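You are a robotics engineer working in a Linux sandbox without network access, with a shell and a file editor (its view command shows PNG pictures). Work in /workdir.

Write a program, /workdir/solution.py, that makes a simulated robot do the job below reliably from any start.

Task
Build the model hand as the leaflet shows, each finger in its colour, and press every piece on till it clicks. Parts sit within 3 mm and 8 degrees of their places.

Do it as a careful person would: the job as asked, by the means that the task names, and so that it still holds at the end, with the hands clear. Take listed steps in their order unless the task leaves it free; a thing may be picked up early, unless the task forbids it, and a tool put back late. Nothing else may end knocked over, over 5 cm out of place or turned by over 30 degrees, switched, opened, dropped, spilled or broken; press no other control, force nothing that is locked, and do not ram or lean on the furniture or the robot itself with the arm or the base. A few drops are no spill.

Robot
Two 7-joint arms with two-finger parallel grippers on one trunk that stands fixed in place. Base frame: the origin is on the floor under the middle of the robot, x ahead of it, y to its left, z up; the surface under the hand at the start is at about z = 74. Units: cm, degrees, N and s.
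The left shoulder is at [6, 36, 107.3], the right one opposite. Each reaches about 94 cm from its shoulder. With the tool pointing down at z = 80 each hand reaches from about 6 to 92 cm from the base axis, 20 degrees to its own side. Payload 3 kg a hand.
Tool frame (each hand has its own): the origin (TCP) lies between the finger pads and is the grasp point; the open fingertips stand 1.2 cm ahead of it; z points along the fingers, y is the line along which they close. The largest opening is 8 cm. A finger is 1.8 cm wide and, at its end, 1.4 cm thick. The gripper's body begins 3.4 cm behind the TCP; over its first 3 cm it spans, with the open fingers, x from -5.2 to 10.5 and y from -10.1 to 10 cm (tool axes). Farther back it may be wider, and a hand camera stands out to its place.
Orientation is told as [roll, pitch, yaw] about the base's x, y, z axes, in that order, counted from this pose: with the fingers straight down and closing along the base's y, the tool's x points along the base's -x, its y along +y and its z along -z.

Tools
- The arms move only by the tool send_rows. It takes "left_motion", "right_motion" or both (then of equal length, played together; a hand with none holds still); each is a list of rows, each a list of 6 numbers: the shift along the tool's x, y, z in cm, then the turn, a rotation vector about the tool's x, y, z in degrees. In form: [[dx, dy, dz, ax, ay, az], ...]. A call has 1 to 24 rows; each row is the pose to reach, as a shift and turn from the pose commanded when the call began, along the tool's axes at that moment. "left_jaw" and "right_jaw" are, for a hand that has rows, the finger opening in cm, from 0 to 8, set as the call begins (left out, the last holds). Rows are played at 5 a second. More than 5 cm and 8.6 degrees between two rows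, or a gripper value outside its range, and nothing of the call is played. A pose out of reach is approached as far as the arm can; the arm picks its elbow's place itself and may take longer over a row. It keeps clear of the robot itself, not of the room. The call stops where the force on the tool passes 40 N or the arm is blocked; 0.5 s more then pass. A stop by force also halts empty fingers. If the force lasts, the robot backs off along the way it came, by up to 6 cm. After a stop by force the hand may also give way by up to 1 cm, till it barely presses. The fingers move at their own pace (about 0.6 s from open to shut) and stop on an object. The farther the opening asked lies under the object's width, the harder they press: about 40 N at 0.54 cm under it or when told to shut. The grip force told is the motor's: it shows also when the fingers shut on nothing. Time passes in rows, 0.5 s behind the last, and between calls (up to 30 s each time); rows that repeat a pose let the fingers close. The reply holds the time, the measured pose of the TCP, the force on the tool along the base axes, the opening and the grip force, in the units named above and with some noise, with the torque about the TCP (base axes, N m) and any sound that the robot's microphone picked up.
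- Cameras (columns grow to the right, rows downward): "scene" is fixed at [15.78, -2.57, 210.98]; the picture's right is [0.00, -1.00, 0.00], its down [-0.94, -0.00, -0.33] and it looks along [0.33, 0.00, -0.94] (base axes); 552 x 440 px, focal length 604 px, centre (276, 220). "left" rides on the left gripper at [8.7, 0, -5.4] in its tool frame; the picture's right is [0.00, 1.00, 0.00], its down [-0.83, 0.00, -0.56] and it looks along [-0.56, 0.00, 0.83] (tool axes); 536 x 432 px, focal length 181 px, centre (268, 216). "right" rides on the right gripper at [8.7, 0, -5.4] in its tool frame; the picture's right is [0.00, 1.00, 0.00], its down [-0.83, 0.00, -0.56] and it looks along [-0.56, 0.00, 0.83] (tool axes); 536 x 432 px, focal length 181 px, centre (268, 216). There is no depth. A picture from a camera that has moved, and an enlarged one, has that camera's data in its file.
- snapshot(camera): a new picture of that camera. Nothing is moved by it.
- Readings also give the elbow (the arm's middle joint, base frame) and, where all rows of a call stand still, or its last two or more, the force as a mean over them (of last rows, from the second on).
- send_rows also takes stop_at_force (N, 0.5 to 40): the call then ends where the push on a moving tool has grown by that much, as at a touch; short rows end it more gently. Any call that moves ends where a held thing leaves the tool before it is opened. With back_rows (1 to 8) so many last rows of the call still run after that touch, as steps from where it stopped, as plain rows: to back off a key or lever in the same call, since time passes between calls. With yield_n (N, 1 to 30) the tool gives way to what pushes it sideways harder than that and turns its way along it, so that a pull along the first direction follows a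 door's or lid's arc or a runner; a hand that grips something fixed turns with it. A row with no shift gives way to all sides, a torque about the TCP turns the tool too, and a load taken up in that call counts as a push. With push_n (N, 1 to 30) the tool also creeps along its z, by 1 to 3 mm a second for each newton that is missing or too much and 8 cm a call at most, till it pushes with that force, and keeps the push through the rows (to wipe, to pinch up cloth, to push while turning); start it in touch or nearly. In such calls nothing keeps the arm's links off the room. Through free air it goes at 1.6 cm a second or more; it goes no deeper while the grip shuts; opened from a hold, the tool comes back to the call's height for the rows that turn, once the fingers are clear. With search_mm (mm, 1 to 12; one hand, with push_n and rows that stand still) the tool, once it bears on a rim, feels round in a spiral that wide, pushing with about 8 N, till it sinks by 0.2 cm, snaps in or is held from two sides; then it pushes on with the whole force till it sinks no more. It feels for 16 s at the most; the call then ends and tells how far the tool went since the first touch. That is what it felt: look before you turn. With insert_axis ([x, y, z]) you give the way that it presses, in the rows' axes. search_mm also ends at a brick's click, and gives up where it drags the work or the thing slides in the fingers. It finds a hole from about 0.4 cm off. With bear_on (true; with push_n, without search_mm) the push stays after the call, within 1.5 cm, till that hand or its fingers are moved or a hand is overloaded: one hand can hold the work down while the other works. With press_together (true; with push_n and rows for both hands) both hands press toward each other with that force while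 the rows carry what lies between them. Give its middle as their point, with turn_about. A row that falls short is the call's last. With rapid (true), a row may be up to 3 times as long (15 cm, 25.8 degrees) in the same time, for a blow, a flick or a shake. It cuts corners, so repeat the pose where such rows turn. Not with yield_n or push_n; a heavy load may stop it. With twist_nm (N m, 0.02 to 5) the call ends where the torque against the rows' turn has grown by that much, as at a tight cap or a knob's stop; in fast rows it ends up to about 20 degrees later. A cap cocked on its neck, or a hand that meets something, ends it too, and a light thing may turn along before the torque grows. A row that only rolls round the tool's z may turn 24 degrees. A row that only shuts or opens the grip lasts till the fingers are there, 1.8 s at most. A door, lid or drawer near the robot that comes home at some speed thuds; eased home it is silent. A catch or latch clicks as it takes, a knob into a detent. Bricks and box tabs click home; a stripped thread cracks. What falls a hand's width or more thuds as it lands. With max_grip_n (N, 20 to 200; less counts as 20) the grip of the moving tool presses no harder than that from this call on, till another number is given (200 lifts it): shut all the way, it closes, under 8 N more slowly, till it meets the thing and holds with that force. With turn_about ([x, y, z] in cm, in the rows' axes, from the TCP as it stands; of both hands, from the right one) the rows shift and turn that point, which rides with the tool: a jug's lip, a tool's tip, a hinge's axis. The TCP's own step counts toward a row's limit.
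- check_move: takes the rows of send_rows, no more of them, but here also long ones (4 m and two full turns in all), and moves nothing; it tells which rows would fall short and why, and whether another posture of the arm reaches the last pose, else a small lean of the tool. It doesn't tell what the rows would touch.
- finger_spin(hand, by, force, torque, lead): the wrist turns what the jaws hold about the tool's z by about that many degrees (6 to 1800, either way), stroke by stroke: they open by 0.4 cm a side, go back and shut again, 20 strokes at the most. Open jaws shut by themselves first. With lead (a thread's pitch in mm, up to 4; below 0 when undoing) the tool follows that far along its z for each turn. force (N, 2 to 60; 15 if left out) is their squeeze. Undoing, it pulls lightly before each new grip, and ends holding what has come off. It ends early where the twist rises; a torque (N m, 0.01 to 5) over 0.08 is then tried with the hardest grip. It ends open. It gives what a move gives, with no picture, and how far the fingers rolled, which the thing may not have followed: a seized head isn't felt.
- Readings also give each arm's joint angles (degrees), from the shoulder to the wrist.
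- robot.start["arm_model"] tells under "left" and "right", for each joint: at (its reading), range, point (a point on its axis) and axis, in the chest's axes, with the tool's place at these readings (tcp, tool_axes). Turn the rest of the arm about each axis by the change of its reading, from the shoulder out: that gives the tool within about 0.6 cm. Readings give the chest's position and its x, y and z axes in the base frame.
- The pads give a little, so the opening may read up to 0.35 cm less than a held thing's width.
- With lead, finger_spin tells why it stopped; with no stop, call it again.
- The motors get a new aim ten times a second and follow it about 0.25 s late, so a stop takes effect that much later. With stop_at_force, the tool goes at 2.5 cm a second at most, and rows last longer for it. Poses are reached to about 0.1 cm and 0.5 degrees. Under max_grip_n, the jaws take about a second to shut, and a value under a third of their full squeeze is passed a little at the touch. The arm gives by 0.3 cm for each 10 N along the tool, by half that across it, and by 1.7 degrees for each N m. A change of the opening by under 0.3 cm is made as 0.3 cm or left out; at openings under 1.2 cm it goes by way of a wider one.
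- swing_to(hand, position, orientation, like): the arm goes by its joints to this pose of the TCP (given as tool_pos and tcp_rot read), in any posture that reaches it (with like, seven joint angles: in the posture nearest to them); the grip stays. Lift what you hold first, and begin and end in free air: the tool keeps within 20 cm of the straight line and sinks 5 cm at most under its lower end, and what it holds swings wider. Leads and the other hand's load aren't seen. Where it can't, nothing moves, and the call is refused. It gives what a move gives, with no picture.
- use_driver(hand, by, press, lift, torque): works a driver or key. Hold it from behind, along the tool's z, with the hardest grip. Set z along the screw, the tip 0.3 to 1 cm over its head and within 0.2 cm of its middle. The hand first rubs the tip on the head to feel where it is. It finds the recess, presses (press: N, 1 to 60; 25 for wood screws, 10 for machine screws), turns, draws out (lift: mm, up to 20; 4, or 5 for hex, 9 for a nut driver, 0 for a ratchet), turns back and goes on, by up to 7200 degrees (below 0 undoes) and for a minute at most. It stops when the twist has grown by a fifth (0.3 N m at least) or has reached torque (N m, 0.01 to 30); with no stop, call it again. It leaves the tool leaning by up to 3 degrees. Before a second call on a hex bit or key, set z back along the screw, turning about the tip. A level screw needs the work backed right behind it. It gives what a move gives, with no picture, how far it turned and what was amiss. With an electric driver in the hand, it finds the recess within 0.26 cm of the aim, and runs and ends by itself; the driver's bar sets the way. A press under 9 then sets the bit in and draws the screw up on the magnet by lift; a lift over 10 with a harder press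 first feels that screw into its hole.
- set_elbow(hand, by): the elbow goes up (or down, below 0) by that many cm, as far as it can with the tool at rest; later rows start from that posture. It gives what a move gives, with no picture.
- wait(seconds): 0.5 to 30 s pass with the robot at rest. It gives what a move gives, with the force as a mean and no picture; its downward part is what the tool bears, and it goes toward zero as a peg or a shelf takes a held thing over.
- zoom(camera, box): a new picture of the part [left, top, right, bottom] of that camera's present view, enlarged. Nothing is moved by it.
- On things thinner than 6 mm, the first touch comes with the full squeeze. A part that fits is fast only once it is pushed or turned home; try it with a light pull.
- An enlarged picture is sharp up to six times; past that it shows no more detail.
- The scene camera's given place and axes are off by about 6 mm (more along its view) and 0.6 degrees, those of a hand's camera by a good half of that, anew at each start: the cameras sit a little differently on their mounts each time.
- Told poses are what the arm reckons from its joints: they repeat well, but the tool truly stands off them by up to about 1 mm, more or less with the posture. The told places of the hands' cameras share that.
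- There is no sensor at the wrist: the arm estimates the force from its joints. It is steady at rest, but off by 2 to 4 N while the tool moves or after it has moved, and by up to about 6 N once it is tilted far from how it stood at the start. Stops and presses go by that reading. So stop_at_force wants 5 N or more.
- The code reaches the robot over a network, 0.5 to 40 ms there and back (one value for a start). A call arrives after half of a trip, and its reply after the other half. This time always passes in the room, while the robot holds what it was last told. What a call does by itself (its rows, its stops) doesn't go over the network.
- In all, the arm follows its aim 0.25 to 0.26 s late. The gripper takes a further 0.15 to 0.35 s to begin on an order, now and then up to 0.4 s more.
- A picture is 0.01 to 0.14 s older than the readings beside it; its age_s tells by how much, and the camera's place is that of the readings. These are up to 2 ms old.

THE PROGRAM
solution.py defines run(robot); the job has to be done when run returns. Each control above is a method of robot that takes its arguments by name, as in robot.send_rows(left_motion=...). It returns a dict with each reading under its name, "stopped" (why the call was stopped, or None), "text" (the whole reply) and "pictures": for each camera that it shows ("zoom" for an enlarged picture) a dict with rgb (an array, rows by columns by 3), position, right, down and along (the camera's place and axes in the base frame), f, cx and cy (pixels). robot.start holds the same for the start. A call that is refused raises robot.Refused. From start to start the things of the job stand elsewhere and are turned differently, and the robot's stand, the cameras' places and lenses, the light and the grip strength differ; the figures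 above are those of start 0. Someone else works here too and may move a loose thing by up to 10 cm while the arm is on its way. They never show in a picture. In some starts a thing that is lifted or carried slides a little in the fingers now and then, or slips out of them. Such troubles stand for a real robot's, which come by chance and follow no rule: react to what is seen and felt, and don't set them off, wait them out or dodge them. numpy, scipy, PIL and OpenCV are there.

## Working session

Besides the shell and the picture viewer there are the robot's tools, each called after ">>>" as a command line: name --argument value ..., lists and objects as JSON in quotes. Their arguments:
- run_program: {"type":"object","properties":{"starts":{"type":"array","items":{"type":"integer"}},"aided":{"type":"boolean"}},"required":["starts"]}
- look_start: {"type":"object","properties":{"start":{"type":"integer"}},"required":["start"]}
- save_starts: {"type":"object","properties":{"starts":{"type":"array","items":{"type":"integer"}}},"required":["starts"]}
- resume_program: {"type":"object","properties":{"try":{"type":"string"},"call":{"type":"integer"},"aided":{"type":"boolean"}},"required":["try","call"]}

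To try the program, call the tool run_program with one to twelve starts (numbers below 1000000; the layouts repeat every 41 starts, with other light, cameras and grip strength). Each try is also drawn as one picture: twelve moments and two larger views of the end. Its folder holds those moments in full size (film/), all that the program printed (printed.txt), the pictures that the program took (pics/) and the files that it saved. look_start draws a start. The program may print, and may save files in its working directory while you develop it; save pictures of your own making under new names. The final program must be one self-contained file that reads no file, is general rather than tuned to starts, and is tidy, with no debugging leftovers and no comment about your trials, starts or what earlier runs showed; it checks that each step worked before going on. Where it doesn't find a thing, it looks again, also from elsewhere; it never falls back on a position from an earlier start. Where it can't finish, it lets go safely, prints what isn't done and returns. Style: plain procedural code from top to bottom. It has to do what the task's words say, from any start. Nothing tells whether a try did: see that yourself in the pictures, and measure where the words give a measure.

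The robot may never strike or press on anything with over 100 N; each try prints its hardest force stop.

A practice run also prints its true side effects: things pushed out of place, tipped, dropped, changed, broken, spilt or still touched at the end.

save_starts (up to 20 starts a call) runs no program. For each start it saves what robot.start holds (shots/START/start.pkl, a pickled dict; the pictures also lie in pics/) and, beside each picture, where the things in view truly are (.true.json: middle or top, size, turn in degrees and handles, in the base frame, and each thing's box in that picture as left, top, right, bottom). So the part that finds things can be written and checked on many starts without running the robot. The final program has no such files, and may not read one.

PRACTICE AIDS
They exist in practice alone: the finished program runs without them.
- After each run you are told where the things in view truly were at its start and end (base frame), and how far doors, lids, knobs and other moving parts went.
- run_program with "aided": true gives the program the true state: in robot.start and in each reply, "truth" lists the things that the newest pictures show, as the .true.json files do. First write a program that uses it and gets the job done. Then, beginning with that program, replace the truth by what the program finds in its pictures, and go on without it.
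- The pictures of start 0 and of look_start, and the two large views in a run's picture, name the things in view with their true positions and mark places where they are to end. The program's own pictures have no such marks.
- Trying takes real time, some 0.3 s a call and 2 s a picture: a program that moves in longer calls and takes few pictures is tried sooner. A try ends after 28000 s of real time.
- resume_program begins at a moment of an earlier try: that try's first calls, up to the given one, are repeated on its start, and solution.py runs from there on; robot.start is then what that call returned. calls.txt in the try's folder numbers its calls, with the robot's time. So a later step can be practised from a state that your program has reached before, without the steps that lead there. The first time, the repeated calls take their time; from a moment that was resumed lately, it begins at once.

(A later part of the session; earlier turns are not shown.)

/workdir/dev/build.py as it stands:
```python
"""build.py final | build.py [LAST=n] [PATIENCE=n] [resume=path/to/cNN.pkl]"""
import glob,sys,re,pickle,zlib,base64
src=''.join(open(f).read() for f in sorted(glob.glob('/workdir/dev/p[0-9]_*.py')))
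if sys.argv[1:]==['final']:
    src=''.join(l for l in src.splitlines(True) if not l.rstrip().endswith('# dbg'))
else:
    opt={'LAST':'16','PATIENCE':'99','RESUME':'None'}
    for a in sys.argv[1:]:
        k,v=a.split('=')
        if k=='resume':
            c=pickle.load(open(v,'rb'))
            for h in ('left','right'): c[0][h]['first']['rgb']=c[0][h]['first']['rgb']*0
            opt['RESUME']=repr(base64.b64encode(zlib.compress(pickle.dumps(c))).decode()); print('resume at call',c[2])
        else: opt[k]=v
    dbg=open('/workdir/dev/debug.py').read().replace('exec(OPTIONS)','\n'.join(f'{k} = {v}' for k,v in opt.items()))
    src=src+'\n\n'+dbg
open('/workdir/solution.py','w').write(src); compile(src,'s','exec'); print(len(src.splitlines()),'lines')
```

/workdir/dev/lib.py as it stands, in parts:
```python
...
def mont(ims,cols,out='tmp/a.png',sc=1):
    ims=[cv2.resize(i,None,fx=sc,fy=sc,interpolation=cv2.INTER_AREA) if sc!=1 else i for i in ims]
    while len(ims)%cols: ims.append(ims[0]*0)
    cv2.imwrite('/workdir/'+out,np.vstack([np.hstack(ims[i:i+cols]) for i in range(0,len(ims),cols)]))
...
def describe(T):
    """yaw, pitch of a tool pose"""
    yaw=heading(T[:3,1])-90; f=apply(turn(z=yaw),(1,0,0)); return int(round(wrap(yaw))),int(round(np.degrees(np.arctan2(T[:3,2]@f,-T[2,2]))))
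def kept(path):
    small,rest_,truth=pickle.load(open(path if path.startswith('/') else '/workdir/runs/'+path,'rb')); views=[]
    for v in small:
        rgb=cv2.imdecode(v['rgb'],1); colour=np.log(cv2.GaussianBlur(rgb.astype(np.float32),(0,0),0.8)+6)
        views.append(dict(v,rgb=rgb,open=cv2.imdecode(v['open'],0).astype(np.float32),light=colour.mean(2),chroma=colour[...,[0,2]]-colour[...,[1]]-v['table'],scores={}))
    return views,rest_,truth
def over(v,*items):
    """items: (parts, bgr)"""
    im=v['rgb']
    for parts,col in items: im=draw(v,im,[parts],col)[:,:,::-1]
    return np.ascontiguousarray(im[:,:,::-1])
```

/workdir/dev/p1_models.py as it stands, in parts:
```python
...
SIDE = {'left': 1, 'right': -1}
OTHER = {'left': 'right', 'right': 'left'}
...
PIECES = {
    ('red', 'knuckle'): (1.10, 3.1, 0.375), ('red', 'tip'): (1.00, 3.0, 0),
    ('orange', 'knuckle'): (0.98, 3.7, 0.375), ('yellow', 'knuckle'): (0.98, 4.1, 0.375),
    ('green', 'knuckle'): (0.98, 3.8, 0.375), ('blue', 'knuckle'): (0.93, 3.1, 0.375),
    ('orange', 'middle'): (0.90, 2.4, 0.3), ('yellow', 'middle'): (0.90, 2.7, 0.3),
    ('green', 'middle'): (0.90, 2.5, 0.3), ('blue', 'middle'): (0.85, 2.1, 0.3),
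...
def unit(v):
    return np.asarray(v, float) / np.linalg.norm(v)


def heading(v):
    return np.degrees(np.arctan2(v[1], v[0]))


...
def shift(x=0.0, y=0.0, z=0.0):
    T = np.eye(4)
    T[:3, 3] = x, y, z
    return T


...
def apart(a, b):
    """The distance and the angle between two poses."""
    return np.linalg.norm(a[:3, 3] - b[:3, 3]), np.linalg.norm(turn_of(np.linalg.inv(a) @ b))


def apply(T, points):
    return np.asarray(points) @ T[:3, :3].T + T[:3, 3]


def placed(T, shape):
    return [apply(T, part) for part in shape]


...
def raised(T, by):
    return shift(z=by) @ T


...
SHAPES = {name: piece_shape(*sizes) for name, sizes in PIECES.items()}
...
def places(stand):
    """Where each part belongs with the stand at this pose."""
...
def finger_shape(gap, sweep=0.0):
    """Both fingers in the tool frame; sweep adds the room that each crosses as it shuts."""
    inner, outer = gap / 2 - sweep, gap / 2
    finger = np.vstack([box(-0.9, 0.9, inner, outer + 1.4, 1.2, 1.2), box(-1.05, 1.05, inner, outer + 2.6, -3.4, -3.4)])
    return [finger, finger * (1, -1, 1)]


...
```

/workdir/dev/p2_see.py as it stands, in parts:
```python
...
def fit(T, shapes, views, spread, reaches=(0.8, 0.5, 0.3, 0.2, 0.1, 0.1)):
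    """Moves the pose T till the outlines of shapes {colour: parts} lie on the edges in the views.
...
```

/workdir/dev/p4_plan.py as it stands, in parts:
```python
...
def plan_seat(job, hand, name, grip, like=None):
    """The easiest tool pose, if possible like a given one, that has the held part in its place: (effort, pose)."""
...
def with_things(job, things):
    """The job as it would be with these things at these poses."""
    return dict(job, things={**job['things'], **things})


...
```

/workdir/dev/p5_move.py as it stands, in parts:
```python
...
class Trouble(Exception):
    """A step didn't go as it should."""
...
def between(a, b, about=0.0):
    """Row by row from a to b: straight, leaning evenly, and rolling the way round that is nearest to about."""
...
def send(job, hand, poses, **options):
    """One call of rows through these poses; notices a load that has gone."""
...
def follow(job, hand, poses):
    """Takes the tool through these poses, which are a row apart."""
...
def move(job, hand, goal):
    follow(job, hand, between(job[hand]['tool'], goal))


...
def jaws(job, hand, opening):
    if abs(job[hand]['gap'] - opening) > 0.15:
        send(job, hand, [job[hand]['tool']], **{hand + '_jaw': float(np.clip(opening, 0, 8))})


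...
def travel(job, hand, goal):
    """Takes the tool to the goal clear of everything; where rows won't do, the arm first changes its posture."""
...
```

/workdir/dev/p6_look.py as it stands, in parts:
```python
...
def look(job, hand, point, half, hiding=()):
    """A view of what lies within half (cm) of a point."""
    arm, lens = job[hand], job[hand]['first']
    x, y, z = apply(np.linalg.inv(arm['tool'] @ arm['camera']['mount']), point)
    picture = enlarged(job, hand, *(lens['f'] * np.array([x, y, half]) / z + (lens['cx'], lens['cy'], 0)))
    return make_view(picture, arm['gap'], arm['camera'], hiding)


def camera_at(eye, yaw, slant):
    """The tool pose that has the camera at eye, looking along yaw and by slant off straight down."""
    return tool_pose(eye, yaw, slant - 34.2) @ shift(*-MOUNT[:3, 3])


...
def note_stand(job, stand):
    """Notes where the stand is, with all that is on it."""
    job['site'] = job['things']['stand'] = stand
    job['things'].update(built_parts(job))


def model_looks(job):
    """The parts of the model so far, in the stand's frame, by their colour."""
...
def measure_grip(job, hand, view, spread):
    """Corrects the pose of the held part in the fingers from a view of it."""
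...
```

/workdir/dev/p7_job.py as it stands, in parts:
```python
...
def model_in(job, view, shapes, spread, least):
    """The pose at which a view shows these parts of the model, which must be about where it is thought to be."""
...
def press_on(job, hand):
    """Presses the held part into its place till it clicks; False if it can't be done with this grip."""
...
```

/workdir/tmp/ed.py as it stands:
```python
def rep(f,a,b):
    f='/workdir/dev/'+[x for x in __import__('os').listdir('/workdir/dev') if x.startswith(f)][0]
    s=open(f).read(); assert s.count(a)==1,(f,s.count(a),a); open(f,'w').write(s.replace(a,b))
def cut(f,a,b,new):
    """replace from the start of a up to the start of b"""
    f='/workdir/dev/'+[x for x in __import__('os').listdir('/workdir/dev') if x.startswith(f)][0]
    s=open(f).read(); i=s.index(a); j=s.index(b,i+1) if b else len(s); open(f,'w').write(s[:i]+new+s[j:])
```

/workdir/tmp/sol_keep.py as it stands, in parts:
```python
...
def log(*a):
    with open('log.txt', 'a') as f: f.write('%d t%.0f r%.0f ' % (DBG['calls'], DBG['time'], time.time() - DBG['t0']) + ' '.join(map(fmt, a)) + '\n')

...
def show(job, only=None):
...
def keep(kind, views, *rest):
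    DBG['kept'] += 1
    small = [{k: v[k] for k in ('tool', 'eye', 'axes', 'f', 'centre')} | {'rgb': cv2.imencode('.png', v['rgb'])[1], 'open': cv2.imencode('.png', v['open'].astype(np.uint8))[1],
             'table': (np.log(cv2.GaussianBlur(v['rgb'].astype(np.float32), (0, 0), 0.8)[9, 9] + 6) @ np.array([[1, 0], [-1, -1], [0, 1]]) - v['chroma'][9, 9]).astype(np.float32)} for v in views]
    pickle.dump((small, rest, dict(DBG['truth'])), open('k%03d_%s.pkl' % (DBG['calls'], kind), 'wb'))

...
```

```bash
cd /workdir; cat dev/p7_job.py dev/debug.py dev/lib.py; cat tmp/lg.sh tmp/ed.py
```

```text
# ---------------------------------------------------------------- handling parts

def pick(job, name, plan):
    """Grips a part as planned and lifts it a little."""
    hand, T = plan['hand'], plan['tool']
    arm = job[hand]
    rest(job, OTHER[hand])
    jaws(job, hand, plan['opening'])
    above = raised(T, 2.5 if name in PIECES else 4.5)
    travel(job, hand, above)
    settle(job, hand, above)
    short = feel(job, hand, T, 12)
    if short < 0.35:
        jaws(job, hand, 0)
    log('picked', name, short, arm['gap'], plan['width'])  # dbg
    if short >= 0.35 or not 0.55 * plan['width'] < arm['gap'] < plan['width'] + 0.4:
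        jaws(job, hand, plan['opening'])
        move(job, hand, raised(arm['tool'], 5))
        raise Trouble('the fingers met something on the way down' if short >= 0.35 else 'the fingers shut without it')
    grip = np.linalg.inv(T) @ job['things'].pop(name)
    if name in PIECES and abs(grip[1, 2]) < 0.7:
        centre = middle(name, grip)
        grip = shift(centre[0], 0, centre[2]) @ turning(grip[:3, 2], grip[:3, 2] * (1, 0, 1)) @ shift(*-centre) @ grip
    miss = (np.linalg.inv(arm['tool']) @ T)[:3, 3]
    arm['load'], arm['grip'] = name, shift(miss[0], 0, miss[2]) @ grip
    move(job, hand, raised(arm['tool'], 3))


def fetch(job, name):
    """Looks at a part from close by and picks it up; gives the hand that holds it."""
    looked = None
    for _ in range(4):
        cost, plan = plan_grip(job, name, SIDE)
        log('plan', name, cost, plan and (plan['hand'], describe(plan['tool']), plan['opening']))  # dbg
        if plan is None:
            raise Trouble('there is no way to grip it')
        if looked and looked[0] == plan['hand'] and np.linalg.norm(looked[1] - middle(name, job['things'][name])) < 3:
            pick(job, name, plan)
            return plan['hand']
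        looked = plan['hand'], middle(name, job['things'][name])
        inspect(job, name, plan['hand'], plan['tool'])
    raise Trouble('it is not where it was seen')


def let_go(job, hand, pose):
    """Opens the fingers, leaving the load at this pose, and lifts them clear."""
    arm = job[hand]
    job['things'][arm['load']], arm['load'] = pose, None
    jaws(job, hand, arm['gap'] + 1.3)
    move(job, hand, raised(arm['tool'], 5))


def put_down(job, hand, T):
    """Sets the load on the table, with the tool about at the pose T."""
    arm = job[hand]
    travel(job, hand, raised(T, 1.5))
    settle(job, hand, raised(T, 1.5))
    for force in (7, 14):
        if feel(job, hand, raised(T, -0.05 if arm['load'] in PIECES else -0.5), force) < 0.9:
            break
    else:
        move(job, hand, raised(T, 5))
        raise Trouble('something is in the way where it should be put down')
    let_go(job, hand, arm['tool'] @ arm['grip'])


def set_aside(job, hand):
    """Lays what this hand holds on a free spot."""
    if job[hand]['load']:
        rest(job, OTHER[hand])
        cost, T = plan_aside(job, hand)
        log('aside', job[hand]['load'], cost, T is not None and (T[:3, 3], describe(T)))  # dbg
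        if T is None:
            raise Trouble('there is no free spot to lay it on')
        put_down(job, hand, T)


def hand_over(job, giver):
    """Passes the palm from the hand that holds its thumb to the other, which takes it by its faces; gives that hand."""
    taker, arm = OTHER[giver], job[giver]
    move(job, giver, raised(arm['tool'], 4))
    measure_grip(job, giver, look(job, giver, middle('palm', arm['tool'] @ arm['grip']), 12), [0.4, 0.3, 0.3, 4, 4, 6])
    plans = plan_handover(job, giver)
    log('handover', len(plans), plans and (plans[0][0][:3, 3], lean_and_yaw(plans[0][0]), lean_and_yaw(plans[0][1])))  # dbg
    if not plans:
        raise Trouble('there is no way to pass it to the other hand')
    give, take = plans[0]
    travel(job, giver, give)
    settle(job, giver, give)
    jaws(job, taker, 6)
    travel(job, taker, take @ shift(z=-7))
    settle(job, taker, take @ shift(z=-7))
    if feel(job, taker, take, 12) < 0.6:
        jaws(job, taker, 0)
    log('taken', job[taker]['gap'])  # dbg
    if not 2.0 < job[taker]['gap'] < 2.8:
        jaws(job, taker, 6)
        move(job, taker, take @ shift(z=-8))
        raise Trouble("the other hand didn't get hold of it")
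    job[taker].update(load='palm', grip=np.linalg.inv(take) @ give @ arm['grip'])
    arm['load'] = None
    jaws(job, giver, 3.6)
    move(job, giver, arm['tool'] @ shift(z=-8))
    rest(job, giver)
    return taker


def model_in(job, view, shapes, spread, least):
    """The pose at which a view shows these parts of the model, which must be about where it is thought to be."""
    quality, seen = fit(job['site'], shapes, [view], spread)
    keep('stand', [view], job['site'], seen, shapes)  # dbg
    log('stand', quality, (seen - job['site'])[:3, 3], turn_of(seen @ np.linalg.inv(job['site']))[2], show(with_things(job, {'stand': seen}), 'stand'))  # dbg
    if quality < least or apart(job['site'], seen)[0] > 1.0:
        raise Trouble('the stand has moved')
    return seen


def side_view(job, hand, point, half):
    """The other hand's view of the held part and the peg under it, shifted so that it has the peg just where it is thought to be."""
    arm, other = job[hand], job[OTHER[hand]]
    near_finger = min(placed(arm['tool'], finger_shape(arm['gap'] - 0.2, 0.1)), key=lambda part: np.linalg.norm(part.mean(0) - other['tool'][:3, 3]))
    view = look(job, OTHER[hand], point, half, [near_finger])
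    seat = places(np.eye(4))[arm['load']][:3, 3]
    parts = [(np.linalg.norm(part - seat, axis=1).min(), part) for parts in model_looks(job).values() for part in parts]
    spread = np.r_[0.5 * abs(view['axes'][0, :2]) + 0.01, 0.4, 0.01, 0.01, 0.01]
    seen = model_in(job, view, {'any': [part for distance, part in parts if distance < 4.5]}, spread, 0.2)
    quality, exact = fit(seen, {'any': [part for distance, part in parts if distance < 1.3]}, [view], spread / 4, (0.15, 0.1, 0.1))
    log('exact', quality, (exact - seen)[:3, 3])  # dbg
    return dict(view, eye=view['eye'] + (job['site'] - exact)[:3, 3])


def line_up(job, hand, T):
    """Holds the part over its place and measures it against the model: across the fingers with
    this hand's camera, along them with the other's. Gives the tool pose that seats it, or None."""
    arm, other = job[hand], OTHER[hand]
    name = arm['load']
    height, half, rise = (2.2, 7, 4) if name in PIECES else (4.0, 13, 16)
    travel(job, hand, raised(T, height + 2))
    move(job, hand, raised(T, height))
    point = apply(places(job['site'])[name], (0, 0, 2.3))
    view = look(job, hand, point - (0, 0, 5), 9, placed(arm['tool'] @ arm['grip'], SHAPES[name]))
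    note_stand(job, model_in(job, view, model_looks(job), [0.4, 0.4, 0.01, 0.01, 0.01, 1.5], 0.12))
    eye = point + 27 * T[:3, 1] * np.sign(T[1, 1]) * SIDE[other] + 4 * T[:3, 2] * (1, 1, 0) + (0, 0, rise)
    jaws(job, other, 8)
    travel(job, other, camera_at(eye, heading(point - eye), 62))
    for _ in range(3):
        before = arm['grip']
        measure_grip(job, hand, side_view(job, hand, point, half), [0.4, 0.02, 0.4, 0.3, 5, 0.3])
        T = plan_seat(job, hand, name, arm['grip'], T)[1]
        if T is None or (apart(before, arm['grip'])[0] < 0.6 and apart(before, arm['grip'])[1] < 6):
            break
        travel(job, hand, raised(T, height))
    return T


def push_home(job, hand, T):
    """Lowers the held part over its peg, a little to one side after another while it bears on the peg's top, and pushes. True if it clicks."""
    arm = job[hand]
    clear = 1.15 if arm['load'] in PIECES else 1.75
    rings = [(0, 0)] + [(0.17, angle) for angle in (0, 180, 60, 240, 120, 300)] + [(0.31, angle) for angle in (30, 210, 150, 330, 90, 270)]
    for radius, angle in rings:
        seat = shift(*apply(turn(z=angle), (radius, 0, 0))) @ T
        follow(job, hand, between(arm['tool'], raised(arm['tool'], max(0, T[2, 3] + clear - arm['tool'][2, 3]))) + [raised(seat, clear)] * 2)
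        heard = send(job, hand, [raised(seat, height) for height in np.arange(clear - 0.2, -0.1, -0.2)], stop_at_force=12)['text']
        log('lowered', radius, angle, (arm['tool'] - T)[:3, 3])  # dbg
        if 'snap' in heard or arm['tool'][2, 3] < T[2, 3] + 0.4:
            break
    else:
        return False
    for force in (22, 30):
        if 'snap' not in heard:
            heard = send(job, hand, [arm['tool']] * 8, push_n=force, insert_axis=(-T[2, :3]).tolist())['text']
    log('pressed', arm['load'], describe(T), (arm['tool'] - T)[:3, 3], 'snap' in heard)  # dbg
    return 'snap' in heard


def press_on(job, hand):
    """Presses the held part into its place till it clicks; False if it can't be done with this grip."""
    arm = job[hand]
    name, T = arm['load'], None
    for _ in range(2):
        T = plan_seat(job, hand, name, arm['grip'], T)[1]
        if T is not None:
            T = line_up(job, hand, T)
        if T is None:
            return False
        if push_home(job, hand, T):
            job['built'].append(name)
            let_go(job, hand, places(job['site'])[name])
            return True
        move(job, hand, raised(arm['tool'], 2))
    raise Trouble("it doesn't click home")


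# ---------------------------------------------------------------- the job

def clear_site(job):
    """Lays aside the pieces that the finished model would cover or keep the hands from."""
    for name in PIECES:
        if name in job['things']:
            future = with_things(job, {'model': job['site']})
            covered = clearance(apply(job['things'][name], CLOUDS[name]), job['site'], solids(STAND_BASE)) < 1
            if (covered or plan_grip(future, name, SIDE)[0] > 400) and plan_grip(job, name, SIDE)[0] < (np.inf if covered else 400):
                set_aside(job, fetch(job, name))


def place_stand(job):
    """Turns the stand's thick peg toward the robot, on a site that both hands reach from all sides."""
    plan = plan_grip(job, 'stand', SIDE)[1]
    if plan is None:
        raise Trouble('there is no way to grip it')
    cost, site = plan_site(job, plan['hand'], np.linalg.inv(plan['tool']) @ job['things']['stand'])
    log('site', cost, site is not None and site[:2, 3])  # dbg
    if site is None:
        raise Trouble('there is no free site for it')
    job['site'] = site
    clear_site(job)
    hand = fetch(job, 'stand')
    put_down(job, hand, site @ np.linalg.inv(job[hand]['grip']))
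    measure_stand(job)
    clear_site(job)


def measure_stand(job):
    """Measures the stand from close by, unless that is done."""
    if not job['sure']:
        stand = job['things']['stand']
        job['things']['stand'] = stand = shift(*stand[:2, 3], TABLE) @ turn(z=heading(stand[:3, 0]))
        hand = 'left' if stand[1, 3] > 0 else 'right'
        inspect(job, 'stand', hand, camera_at(apply(stand, (0, 0, 12)) + (0, 8 * SIDE[hand], 0), 0, 0))
        note_stand(job, job['things']['stand'])
        job['sure'] = True


def add_part(job, name):
    """Fetches a part and presses it on; if the first grip won't do for that, it is laid down and taken anew."""
    measure_stand(job)
    for _ in range(4):
        hand = fetch(job, name)
        if name == 'palm' and abs(job[hand]['grip'][1, 1]) < 0.7:
            hand = hand_over(job, hand)
        if press_on(job, hand):
            return
        set_aside(job, hand)
    raise Trouble("no grip on it will do")


def label(name):
    return name if isinstance(name, str) else ' '.join(name)


def do_step(job, name):
    """One step of the leaflet. After any trouble the hands are emptied and the table is looked over again."""
    for attempt in range(7):
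        try:
            if attempt or name not in job['things']:
                for hand in SIDE:
                    set_aside(job, hand)
                survey(job)
            if name not in job['things']:
                raise Trouble("it doesn't show on the table")
            if name == 'stand':
                place_stand(job)
            elif name not in job['built']:
                add_part(job, name)
            return True
        except (Trouble, job['robot'].Refused) as trouble:
            print(f'{label(name)}: {trouble}')
            log('TROUBLE', name, trouble)  # dbg
            stop_here(job)  # dbg
    return False


def run(robot):
    robot = recorder(robot)  # dbg
    job = {'robot': robot, 'things': {}, 'built': [], 'surveys': 0, 'sure': False, 'edges': {'left': 52}}
    for hand, side in SIDE.items():
        first = robot.start['pictures'][hand]
        job[hand] = {'side': side, 'shoulder': np.add(robot.start['chest position'], (6, 36 * side, 0)), 'first': first,
                     'bias': tool_of(first)[:3, 3] - robot.start[hand + '_tool_pos'], 'load': None, 'grip': None}
    note(job, robot.start)
    job = resumed(job)  # dbg
    steps = ['stand', 'palm', *PIECES]
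    steps = steps_left(job, steps)  # dbg
    while steps and do_step(job, steps[0]):
        steps.pop(0)
        checkpoint(job, steps)  # dbg
    for action, hand in itertools.product((set_aside, rest), SIDE):
        try:
            action(job, hand)
        except (Trouble, robot.Refused) as trouble:
            print(f'{hand} hand: {trouble}')
    print('Not done: ' + ', '.join(map(label, steps)) if steps else 'The model hand is built.')
import os, pickle, time, traceback
np.set_printoptions(precision=2, suppress=True, linewidth=250)
DBG = {'calls': 0, 'time': 0.0, 'kept': 0, 'truth': {}, 'troubles': 0, 't0': time.time()}
exec(OPTIONS)

def fmt(a):
    if isinstance(a, (float, np.floating)): return '%.2f' % a
    if isinstance(a, (list, tuple)): return '(' + ' '.join(map(fmt, a)) + ')'
    if isinstance(a, dict): return '{' + ' '.join(f'{k}:{fmt(v)}' for k, v in a.items()) + '}'
    return str(a).replace('\n', ' ')

def log(*a):
    with open('log.txt', 'a') as f: f.write('%d t%.0f r%.0f ' % (DBG['calls'], DBG['time'], time.time() - DBG['t0']) + ' '.join(map(fmt, a)) + '\n')

def extra(r): return [l for l in r['text'].split('\n') if not l.startswith(('left', 'right', 'time', 'chest'))]

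def describe(T):
    yaw = heading(T[:3, 1]) - 90; f = apply(turn(z=yaw), (1, 0, 0))
    return int(round(wrap(yaw))), int(round(np.degrees(np.arctan2(T[:3, 2] @ f, -T[2, 2]))))

def tname(n):
    w = n.split(); return {'wrist': 'stand', 'printed': 'palm'}.get(w[0]) or (w[0], 'knuckle' if w[1] == 'knuckle' else 'tip' if w[2] == 'tip' else 'middle')

def show(job, only=None):
    out = []
    for n, T in job['things'].items():
        if only and n != only: continue
        c = apply(T, (0, 0, (PIECES[n][1] + (PEG if PIECES[n][2] else 0)) / 2) if n in PIECES else (-1.7, 0, 4.75) if n == 'palm' else (0, 0, 3.8))
        t = DBG['truth'].get(n)
        out.append((n if isinstance(n, str) else n[0][0] + n[1][0], c, round(heading(T[:3, 2]) + 90 if n in PIECES else heading(T[:3, 0])), round(np.degrees(np.arccos(min(1, T[2, 2]))))) + (('err', c - t['centre'], t['yaw'], t['tilt']) if t else ()))
    return out

def keep(kind, views, *rest):
    DBG['kept'] += 1
    small = [{k: v[k] for k in ('tool', 'eye', 'axes', 'f', 'centre')} | {'rgb': cv2.imencode('.png', v['rgb'])[1], 'open': cv2.imencode('.png', v['open'].astype(np.uint8))[1],
             'table': (np.log(cv2.GaussianBlur(v['rgb'].astype(np.float32), (0, 0), 0.8)[9, 9] + 6) @ np.array([[1, 0], [-1, -1], [0, 1]]) - v['chroma'][9, 9]).astype(np.float32)} for v in views]
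    pickle.dump((small, rest, dict(DBG['truth'])), open('k%03d_%s.pkl' % (DBG['calls'], kind), 'wb'))

class recorder:
    def __init__(self, robot):
        self.robot, self.start, self.Refused = robot, robot.start, robot.Refused
        if RESUME:
            import base64, zlib
            old = pickle.loads(zlib.decompress(base64.b64decode(RESUME)))[0]
            self.start = dict(robot.start, pictures={h: old[h]['first'] for h in SIDE})
    def __getattr__(self, name):
        def go(**kw):
            try: r = getattr(self.robot, name)(**kw)
            except self.Refused as e: DBG['calls'] += 1; log('REFUSED', name, e); raise
            DBG['calls'] += 1; DBG['time'] = r.get('time', DBG['time'])
            for t in r.get('truth', []):
                try: DBG['truth'][tname(t['name'])] = t
                except Exception: pass
            return r
        return go

def checkpoint(job, steps):
    log('STEP', len(steps))
    pickle.dump(({k: v for k, v in job.items() if k != 'robot'}, list(steps), DBG['calls']), open('c%02d.pkl' % (16 - len(steps)), 'wb'))
    if 16 - len(steps) >= LAST: steps.clear()

def resumed(job):
    if not RESUME: return job
    import base64, zlib
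    old, DBG['steps'], DBG['calls'] = pickle.loads(zlib.decompress(base64.b64decode(RESUME)))
    old['robot'] = job['robot']; note(old, job['robot'].start); return old

def steps_left(job, steps): return DBG.get('steps', steps)

def stop_here(job):
    DBG['troubles'] += 1; log(' < '.join(f'{f.name}:{f.lineno}' for f in traceback.extract_tb(__import__('sys').exc_info()[2])[::-1]))
    if DBG['troubles'] >= PATIENCE: raise SystemExit('stopped at trouble')
import glob,pickle,sys,time,json,os
def log(*a): LOG.append(a)
LOG=[]
src=''.join(open(f).read() for f in sorted(glob.glob('/workdir/dev/p[0-9]_*.py')))
exec(compile(src,'sol','exec'),globals())
np.set_printoptions(precision=2,suppress=True,linewidth=170)
def rd_pose(S_,h):
    T=np.eye(4); T[:3,:3]=Rotation.from_euler('xyz',S_[h+'_tcp_rot'],degrees=True).as_matrix(); T=T@DOWN; T[:3,3]=S_[h+'_tool_pos']; return T
def tname(n):
    w=n.split(); return {'wrist':'stand','printed':'palm'}.get(w[0]) or (w[0],'knuckle' if w[1]=='knuckle' else 'tip' if w[2]=='tip' else 'middle')
def true_piece(t):
    n=tname(t['name']); L=PIECES[n][1]+(PEG if PIECES[n][2] else 0)
    return shift(*t['centre'])@turn(z=t['yaw']-90)@turn(y=t['tilt'])@shift(z=-L/2)
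def draw(view,rgb,items,col=(255,0,255)):
    im=np.ascontiguousarray(rgb[:,:,::-1]).copy()
    for parts in items:
        P,_=outline(view,parts,600)
        if len(P):
            for u in project(view,P)[0]:
                if abs(u).max()<2000: cv2.circle(im,(int(round(u[0])),int(round(u[1]))),0,col,-1)
    return im
def mont(ims,cols,out='tmp/a.png',sc=1):
    ims=[cv2.resize(i,None,fx=sc,fy=sc,interpolation=cv2.INTER_AREA) if sc!=1 else i for i in ims]
    while len(ims)%cols: ims.append(ims[0]*0)
    cv2.imwrite('/workdir/'+out,np.vstack([np.hstack(ims[i:i+cols]) for i in range(0,len(ims),cols)]))
def survey_views(s):
    D=pickle.load(open(f'/workdir/runs/014_start{s}/survey.pkl','rb')); cams={}; views=[]
    for h,S_,ps in D['views']:
        if h not in cams:
            v=make_view(ps[0],8,{'mount':MOUNT,'table':np.zeros(2,np.float32)})
            cams[h]={'mount':true_mount(v),'table':np.median(v['chroma'][140:250,130:400].reshape(-1,2),0)}
        for p in ps:
            v=make_view(p,8,cams[h]); v['rgb']=p['rgb']; views.append(v)
    return D,cams,views
def rectify(v,T,xr,yr,s):
    X,Y=np.meshgrid(np.arange(xr[0]*s,xr[1]*s)/s,np.arange(yr[1]*s,yr[0]*s,-1)/s)
    im=sample(np.ascontiguousarray(v['rgb'][:,:,::-1]),project(v,apply(T,np.dstack([X,Y,0*X])))[0])
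    for x in range(int(np.ceil(xr[0])),int(xr[1])+1):
        for y in range(int(np.ceil(yr[0])),int(yr[1])+1):
            cv2.circle(im,(int((x-xr[0])*s),int((yr[1]-y)*s)),1 if x%5==0 and y%5==0 else 0,(255,255,0),-1)
    return im
def report(things,truth):
    """errors against the truth list"""
    out=[];worst=0
    for n,t in truth.items():
        k=tname(n)
        if k not in things: out.append(f'MISSING {k}'); continue
        T=things[k]
        if k=='stand': e=T[:2,3]-t['centre'][:2]; out.append('stand %s %.1f'%(e,wrap(heading(T[:,0])-t['yaw'])))
        elif k=='palm': e=apply(T,(-1.7,0,4.75))-t['centre']; out.append('palm %s yaw %.1f tilt %.1f/%d'%(e,wrap(heading(T[:,0])-t['yaw']),np.degrees(np.arccos(T[2,2])),t['tilt']))
        else:
            L=PIECES[k][1]+(PEG if PIECES[k][2] else 0); e=apply(T,(0,0,L/2))-t['centre']; a=np.degrees(np.arccos(np.clip(T[:3,2]@true_piece(t)[:3,2],-1,1)))
            if np.linalg.norm(e)>0.55 or a>10: out.append('%s %s %s a%.0f t%d/%d'%(*k,e,a,np.degrees(np.arccos(T[2,2])),t['tilt']))
    return ' | '.join(out)

def offline_job(s):
    th,edges=pickle.load(open(f'/workdir/tmp/things{s}.pkl','rb')); S_=pickle.load(open(f'/workdir/shots/{s}/start.pkl','rb'))

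    job={'things':th,'edges':edges,'built':[]}
    for h in SIDE: job[h]={'side':SIDE[h],'shoulder':np.array(S_['chest position'])+(6,36*SIDE[h],0),'tool':tool_pose((42,34*SIDE[h],115),0),'load':None,'grip':None,'gap':1.7}
    return job
def short(n): return n if isinstance(n,str) else n[0][0]+n[1][0]
def describe(T):
    """yaw, pitch of a tool pose"""
    yaw=heading(T[:3,1])-90; f=apply(turn(z=yaw),(1,0,0)); return int(round(wrap(yaw))),int(round(np.degrees(np.arctan2(T[:3,2]@f,-T[2,2]))))
def kept(path):
    small,rest_,truth=pickle.load(open(path if path.startswith('/') else '/workdir/runs/'+path,'rb')); views=[]
    for v in small:
        rgb=cv2.imdecode(v['rgb'],1); colour=np.log(cv2.GaussianBlur(rgb.astype(np.float32),(0,0),0.8)+6)
        views.append(dict(v,rgb=rgb,open=cv2.imdecode(v['open'],0).astype(np.float32),light=colour.mean(2),chroma=colour[...,[0,2]]-colour[...,[1]]-v['table'],scores={}))
    return views,rest_,truth
def over(v,*items):
    """items: (parts, bgr)"""
    im=v['rgb']
    for parts,col in items: im=draw(v,im,[parts],col)[:,:,::-1]
    return np.ascontiguousarray(im[:,:,::-1])
#!/bin/bash
# lg.sh run [from call] [to call] [width] : the log without plain sends and good routes
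awk -v a=${2:-0} -v b=${3:-99999} '$1>=a && $1<=b' /workdir/runs/$1/log.txt | grep -v -E ' send [a-z]+ [0-9]+ \{[^p]*\} .*\(\)$' | grep -v 'room 2 z [0-9]* [0-9]* ok' | grep -v -E ' share |stop_at_force.* \(\)$' | sed -E 's/ +/ /g; s/\[ /[/g; s/ ?stopped in row ([0-9]+) \([a-z]+ hand\): the force on the tool changed.*/ touch\1/; s/; the commanded pose.*//' | cut -c1-${4:-250}
def rep(f,a,b):
    f='/workdir/dev/'+[x for x in __import__('os').listdir('/workdir/dev') if x.startswith(f)][0]
    s=open(f).read(); assert s.count(a)==1,(f,s.count(a),a); open(f,'w').write(s.replace(a,b))
def cut(f,a,b,new):
    """replace from the start of a up to the start of b"""
    f='/workdir/dev/'+[x for x in __import__('os').listdir('/workdir/dev') if x.startswith(f)][0]
    s=open(f).read(); i=s.index(a); j=s.index(b,i+1) if b else len(s); open(f,'w').write(s[:i]+new+s[j:])
```

```bash
cd /workdir; bash tmp/lg.sh 023_start8; ls runs/023_start8 runs/023_start8/pics | head -80; cat tmp/sg.py
```

```text
92 t0 r1 plan (red knuckle) 108.50 (left (171 20) 3.60)
101 t126 r14 inspected (red knuckle) 1.00 [0.11 2.93] ((rk [54.45 20.6 75.06] 81 90 err [-0.15 -0. 0.06] 81.00 89))
101 t126 r15 plan (red knuckle) 105.45 (left (171 20) 3.60)
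107 t133 r21 picked (red knuckle) 0.03 2.02 2.20
114 t141 r31 stand 0.33 [-0.25 -0.51 0. ] -0.33 ((stand [47.67 -6.52 77.8 ] 0 0 err [-0.13 -0.02 -0. ] 0.00 0))
115 t143 r33 route right roll -6 room 0 z None 1 [96 -25 -89 153 5 31 -101]
115 t143 r33 route right roll 354 room 0 z None 1 [96 -57 -55 110 -36 100 -204]
118 t147 r36 swing right [51.45 -20.53 112. ] [57. -18. -44. 128. 17. 66. -96.] [56. -18. -43. 128. 17. 66. -97.]
121 t149 r40 stand 0.52 [0.17 -0.01 0.04] -0.00 ((stand [47.84 -6.53 77.84] 0 0 err [0.04 -0.03 0.04] 0.00 0))
121 t149 r40 exact 0.87 [-0. 0. 0.02]
121 t149 r40 grip (red knuckle) 0.77 1 [-0.01 -0. 0.08] [0.01 0.27 0.02] ((rk [41.2 -6.01 87.91] -36 0 err [-0.1 -0.01 -0.09] 95.00 1))
123 t152 r43 send left 6 {stop_at_force:12} [40.25 -6.57 86.94] off [0.43 0.63] 2.02 [32 29 36 132 -105 78 -29] ( touch6
123 t152 r43 lowered 0 0 [-0.07 -0.03 0.37]
124 t154 r46 send left 8 {push_n:22 insert_axis:(-0.94 -0.00 0.35)} [40.31 -6.57 86.45] off [0.49 0.76] 2.02 [32 30 36 132 -106 79 -28] (heard: snap)
124 t154 r46 pressed (red knuckle) (-174 -70) [-0.01 -0.03 -0.12] True
126 t157 r48 STEP 13
126 t157 r49 plan (red tip) 28.95 (left (-162 20) 3.40)
137 t168 r58 inspected (red tip) 1.00 [0.21 3.71] ((rt [55.3 27.46 74.97] 108 90 err [-0. 0.06 0.07] 108.00 92))
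137 t168 r59 plan (red tip) 28.97 (left (-162 20) 3.39)
144 t176 r64 picked (red tip) 0.09 1.86 1.99
150 t183 r73 stand 0.58 [-0.08 -0.02 0. ] -0.03 ((stand [47.59 -6.54 77.8 ] 0 0 err [-0.21 -0.04 -0. ] 0.00 0))
153 t185 r76 stand 0.52 [0.19 0.01 -0.06] 0.00 ((stand [47.78 -6.52 77.74] 0 0 err [-0.02 -0.02 -0.06] 0.00 0))
153 t185 r76 exact 0.74 [0. 0. -0.01]
153 t185 r76 grip (red tip) 0.86 1 [0.04 -0. -0.02] [0.01 -1.64 0.01] ((rt [40.95 -6.43 90.59] 84 1 err [-0.15 -0.03 0.09] 93.00 2))
155 t188 r80 lowered 0 0 [0.04 -0.01 0.35]
156 t190 r83 send left 8 {push_n:22 insert_axis:(-0.95 -0.00 0.31)} [40.19 -6.59 88.8 ] off [0.43 0.55] 1.84 [35 26 34 133 -104 78 -29] (heard: snap)
156 t190 r83 pressed (red tip) (-174 -72) [0.01 -0.03 -0.08] True
158 t193 r86 STEP 12
158 t193 r86 plan (orange knuckle) 169.00 (left (158 -24) 2.63)
169 t203 r96 neighbour long board 0.58 (0.10 0.06)
169 t203 r96 inspected (orange knuckle) 1.00 [0.32 18.04] ((ok [66.65 9.07 75.95] 249 90 err [-0.15 -0.03 0.15] -111.00 90))
169 t203 r97 plan (orange knuckle) 187.71 (left (159 -24) 2.64)
175 t210 r101 picked (orange knuckle) 0.07 1.78 1.94
182 t219 r112 stand 0.00 [-0.4 -0.18 -0. ] -0.22 ((stand [47.19 -6.71 77.8 ] -1 0 err [-0.61 -0.21 -0. ] 0.00 0))
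182 t219 r112 TROUBLE (orange knuckle) the stand has moved
182 t219 r112 model_in:1431 < line_up:1459 < press_on:1501 < add_part:1559 < do_step:1582
runs/023_start8:
c03.pkl
c04.pkl
calls.txt
film
film.png
k101_inspect.pkl
k114_stand.pkl
k121_grip.pkl
k121_stand.pkl
k137_inspect.pkl
k150_stand.pkl
k153_grip.pkl
k153_stand.pkl
k169_inspect.pkl
k182_stand.pkl
log.txt
pics
printed.txt
solution.py

runs/023_start8/pics:
117_zoom.json
117_zoom.png
120_zoom.json
120_zoom.png
135_zoom.json
135_zoom.png
143_zoom.json
143_zoom.png
158_zoom.json
158_zoom.png
161_zoom.json
161_zoom.png
176_zoom.json
176_zoom.png
179_zoom.json
179_zoom.png
194_zoom.json
194_zoom.png
197_zoom.json
197_zoom.png
211_zoom.json
211_zoom.png
exec(open('/workdir/dev/lib.py').read())
run=sys.argv[1]; ims=[]
for k in sys.argv[2:]:
    for kind in ('stand','grip'):
        f=f'/workdir/runs/{run}/k{int(k):03d}_{kind}.pkl'
        if not os.path.exists(f): continue
        (v,),r,tr=kept(f); v['rgb']=(v['rgb']*(0.6+0.4*v['open'][...,None])).astype(np.uint8)
        if kind=='grip': n,g0,g1=r; ims.append(over(v,(placed(g0,SHAPES[n]),(0,255,0)),(placed(g1,SHAPES[n]),(255,0,255))))
        else: s0,s1,sh=r; ims.append(over(v,*[(placed(s1,ps),(255,0,255)) for ps in sh.values()]))
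mont(ims,min(3,len(ims)))
```

View /workdir/tmp/a.png

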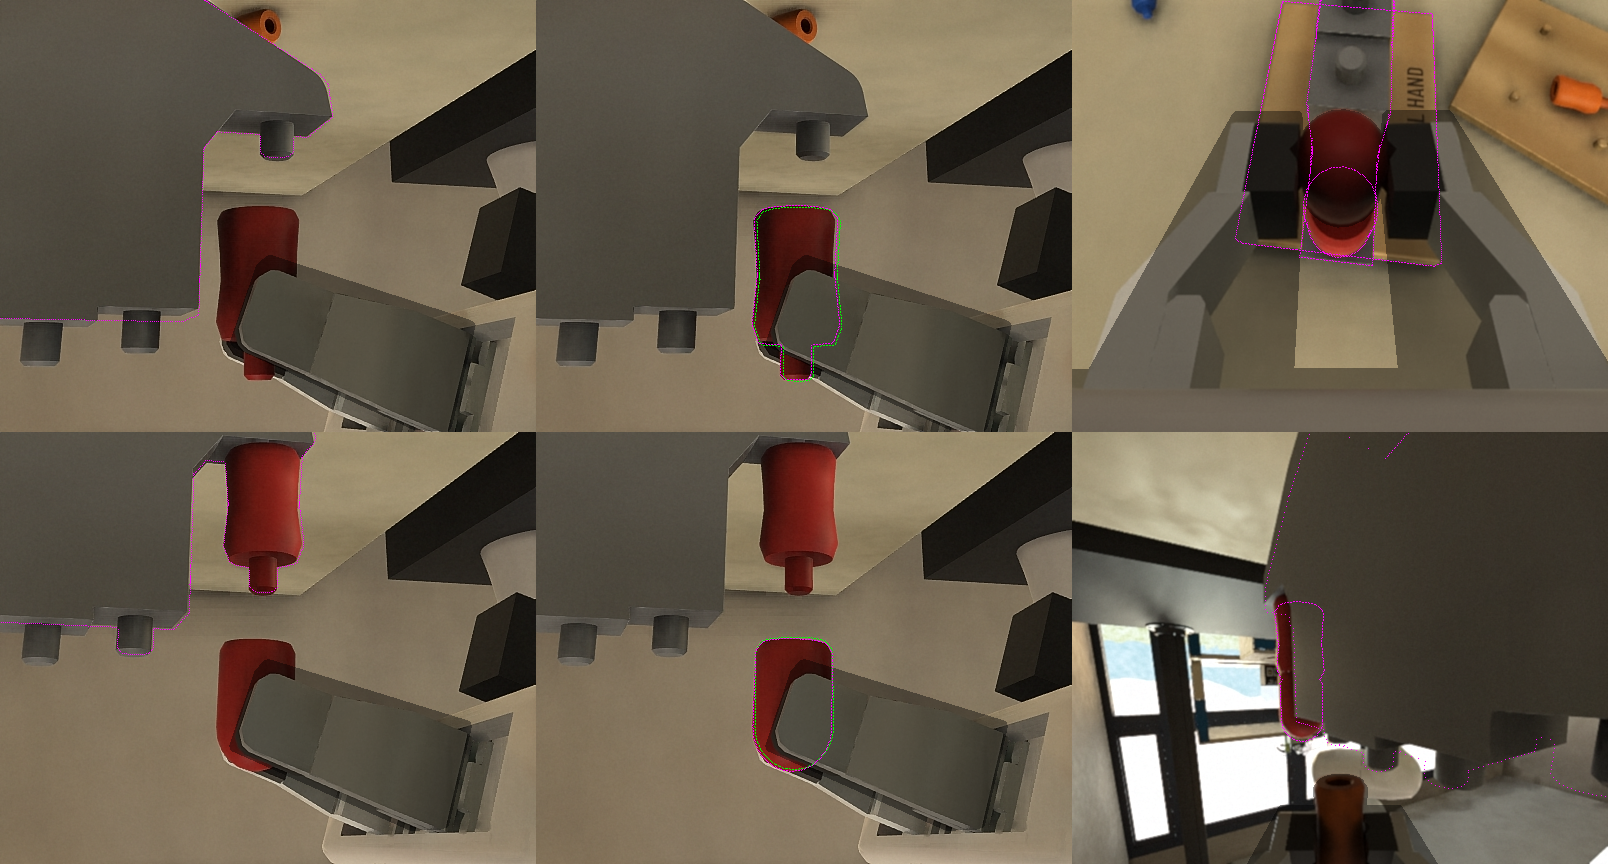

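```bash
cd /workdir; cat > tmp/t1.py <<'E'
exec(open('/workdir/dev/lib.py').read())
ims=[]
for k,name in ((114,('red','knuckle')),(150,('red','tip')),(182,('orange','knuckle')),(121,('red','knuckle')),(153,('red','tip'))):
    (v,),(s0,s1,sh),tr=kept(f'023_start8/k{k:03d}_stand.pkl')
    built=['palm']+list(PIECES)[:list(PIECES).index(name)]
    job={'built':built}
    seat=places(np.eye(4))[name][:3,3]
    parts=[(np.linalg.norm(p-seat,axis=1).min(),p) for ps in model_looks(job).values() for p in ps]
    for e in (0,0.3,-0.3):
        r=v['axes'][0]; S=shift(*(e*r*(1,1,0)))@s0
        spread=np.r_[0.5*abs(r[:2])+0.01,0.05,0.01,0.01,0.01]
        q,seen=fit(S,{'any':[p for d,p in parts if d<5.25]},[v],spread)
        q2,ex=fit(seen,{'any':[p for d,p in parts if d<1.3]},[v],spread/4,(0.15,0.1,0.1))
        print(k,e,round(q,2),round(q2,2),(seen[:2,3]-tr['stand']['centre'][:2])@r[:2],(ex[:2,3]-tr['stand']['centre'][:2])@r[:2])
    v['rgb']=(v['rgb']*(0.6+0.4*v['open'][...,None])).astype(np.uint8)
    ims.append(over(v,(placed(seen,[p for d,p in parts if d<5.25]),(255,0,255))))
mont(ims[:3],3)
E
python tmp/t1.py
```

```text
114 0 0.29 0.0 -0.04251544830368097 -0.04251544830368097
114 0.3 0.28 0.0 -0.03308615959605213 -0.03308615959605213
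114 -0.3 0.07 0.0 -0.8632828133260281 -0.8632828133260281
150 0 0.53 0.57 -0.02160902374426319 0.012220907284551892
150 0.3 0.51 0.55 -0.013506041694380423 0.013465756138919347
150 -0.3 0.54 0.57 -0.03125448495512309 0.008633297577376334
182 0 0.14 0.18 -0.1258773801588902 -0.09838695159845415
182 0.3 0.12 0.23 -0.07513179713731159 -0.06457874544323702
182 -0.3 0.15 0.16 -0.17025257926786 -0.1942410460743842
121 0 0.52 0.86 -0.03578782241716055 -0.0332212333899907
121 0.3 0.53 0.86 0.004488032312296622 -0.00578998629939485
121 -0.3 0.53 0.87 -0.07674384177400212 -0.06116597805745998
153 0 0.53 0.72 0.023798457781694433 0.01875236316605683
153 0.3 0.53 0.72 0.06298531860518772 0.045950274983050675
153 -0.3 0.53 0.72 -0.015909141422478047 -0.008893345561037791
```

View /workdir/tmp/a.png

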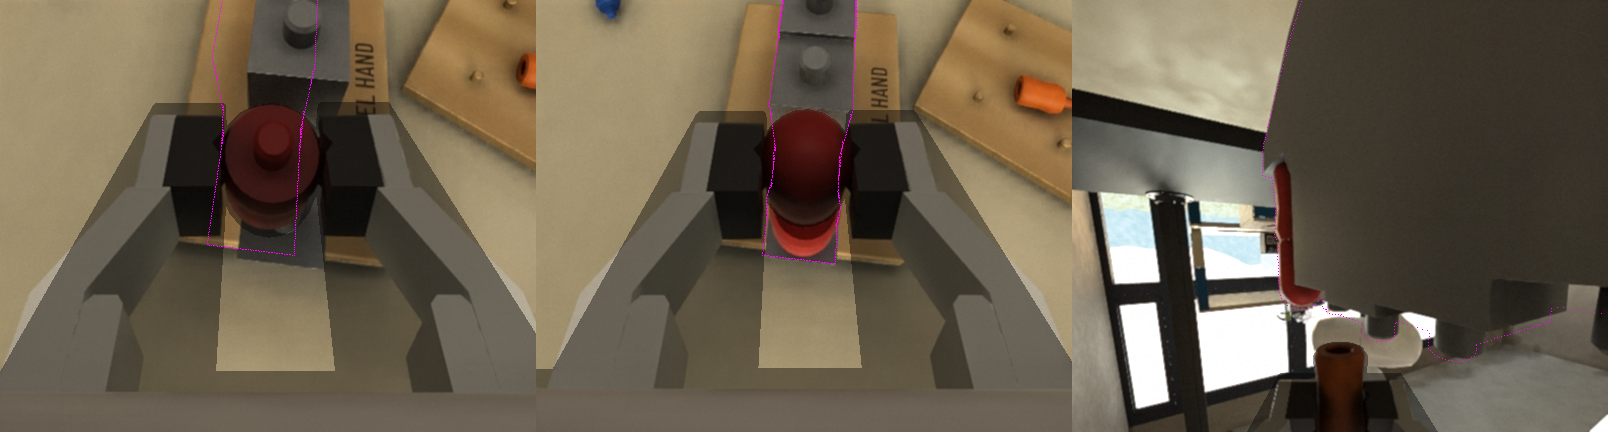

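```bash
cd /workdir; cat > tmp/e.py <<'E'
exec(open('/workdir/tmp/ed.py').read())
cut('p7','def model_in(','def press_on(','''def sight_peg(job, name, view, radius):
    """Corrects the stand's place across this view, by the model's outline round the place of a part.
    Gives the view set level with the model, or None if the model doesn't show there."""
    seat = places(np.eye(4))[name][:3, 3]
    parts = [(np.linalg.norm(part - seat, axis=1).min(), part) for parts in model_looks(job).values() for part in parts]
    across = unit(view['axes'][0] * (1, 1, 0))
    spread = np.r_[0.5 * abs(across[:2]) + 0.01, 0.3, 0.01, 0.01, 0.01]
    around, close = ({'any': [part for distance, part in parts if distance < limit]} for limit in (radius, 1.3))
    quality, rough = max((fit(shift(*(off * across)) @ job['site'], around, [view], spread) for off in (0, -0.6, 0.6)), key=lambda found: found[0])
    seen = fit(rough, close, [view], spread / 4, (0.15, 0.1, 0.1))[1]
    error = (seen - job['site'])[:3, 3]
    keep('stand', [view], job['site'], seen, around)  # dbg
    log('sight', quality, error, (seen - rough)[:3, 3], show(with_things(job, {'stand': seen}), 'stand'))  # dbg
    if quality < 0.22 or np.linalg.norm(error) > 1.2:
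        return None
    note_stand(job, shift(*(across * (across @ error))) @ job['site'])
    return dict(view, eye=view['eye'] + (job['site'] - seen)[:3, 3])


def line_up(job, hand, T):
    """Holds the part over its place and measures it against the model: across the fingers with
    this hand's camera, along them with the other's. Gives the tool pose that seats it, or None."""
    arm, other = job[hand], OTHER[hand]
    name = arm['load']
    height, half, rise = (2.2, 7, 4) if name in PIECES else (4.0, 13, 16)
    point = apply(places(job['site'])[name], (0, 0, 2.3))
    travel(job, hand, raised(T, height + 3))
    sight_peg(job, name, look(job, hand, point - (0, 0, 3), half, placed(arm['tool'] @ arm['grip'], SHAPES[name])), half)
    eye = point + 27 * T[:3, 1] * np.sign(T[1, 1]) * SIDE[other] + 4 * T[:3, 2] * (1, 1, 0) + (0, 0, rise)
    jaws(job, other, 8)
    travel(job, other, camera_at(eye, heading(point - eye), 62))
    for _ in range(3):
        travel(job, hand, raised(T, height))
        near_finger = min(placed(arm['tool'], finger_shape(arm['gap'] - 0.2, 0.1)), key=lambda part: np.linalg.norm(part.mean(0) - eye))
        view = sight_peg(job, name, look(job, other, point, half, [near_finger]), 0.75 * half)
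        if view is None:
            raise Trouble('the stand has moved')
        before = arm['grip']
        measure_grip(job, hand, view, [0.4, 0.02, 0.4, 0.3, 5, 0.3])
        T = plan_seat(job, hand, name, arm['grip'], T)[1]
        if T is None or (apart(before, arm['grip'])[0] < 0.6 and apart(before, arm['grip'])[1] < 6):
            break
    return T


def push_home(job, hand, T):
    """Lowers the held part over its peg, a little to one side after another while it bears on the peg's top, and pushes. True if it clicks."""
    arm = job[hand]
    clear = 1.15 if arm['load'] in PIECES else 1.75
    for along, across in ((0, 0), (0, 1), (0, -1), (1, 0), (-1, 0), (0, 2), (0, -2), (1, 1.3), (-1, -1.3), (1, -1.3), (-1, 1.3)):
        seat = shift(*(0.17 * (along * np.cross(T[:3, 1], (0, 0, 1)) + across * T[:3, 1]))) @ T
        follow(job, hand, between(arm['tool'], raised(arm['tool'], max(0, T[2, 3] + clear - arm['tool'][2, 3]))) + [raised(seat, clear)] * 2)
        heard = send(job, hand, [raised(seat, height) for height in np.arange(clear - 0.2, -0.1, -0.2)], stop_at_force=12)['text']
        log('lowered', along, across, (arm['tool'] - T)[:3, 3])  # dbg
        if 'snap' in heard or arm['tool'][2, 3] < T[2, 3] + 0.4:
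            break
    else:
        return False
    for force in (22, 30):
        if 'snap' not in heard:
            heard = send(job, hand, [arm['tool']] * 8, push_n=force, insert_axis=(-T[2, :3]).tolist())['text']
    log('pressed', arm['load'], describe(T), (arm['tool'] - T)[:3, 3], 'snap' in heard)  # dbg
    return 'snap' in heard


''')
E
python tmp/e.py; python dev/build.py PATIENCE=1 LAST=16 resume=runs/023_start8/c04.pkl; tail -3 runs/023_start8/calls.txt; sed -n 155,160p runs/023_start8/calls.txt | cut -c1-200
```

```text
resume at call 158
1682 lines
180 218.0 s send_rows
181 218.9 s send_rows
182 218.9 s zoom
155 187.8 s send_rows
156 189.9 s send_rows
157 191.8 s send_rows
158 193.0 s send_rows
159 193.3 s check_move
160 195.2 s send_rows
```

```bash
cd /workdir; cat > tmp/e.py <<'E'
exec(open('/workdir/tmp/ed.py').read())
rep('p7','''        travel(job, hand, raised(T, height))
        near_finger''','''        move(job, hand, raised(T, height))
        near_finger''')
rep('p7','''            break
    return T
''','''            break
        travel(job, hand, raised(T, height + 3))
    return T
''')
E
python tmp/e.py; python dev/build.py PATIENCE=1 LAST=16 resume=runs/023_start8/c04.pkl
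```

```text
resume at call 158
1683 lines
```

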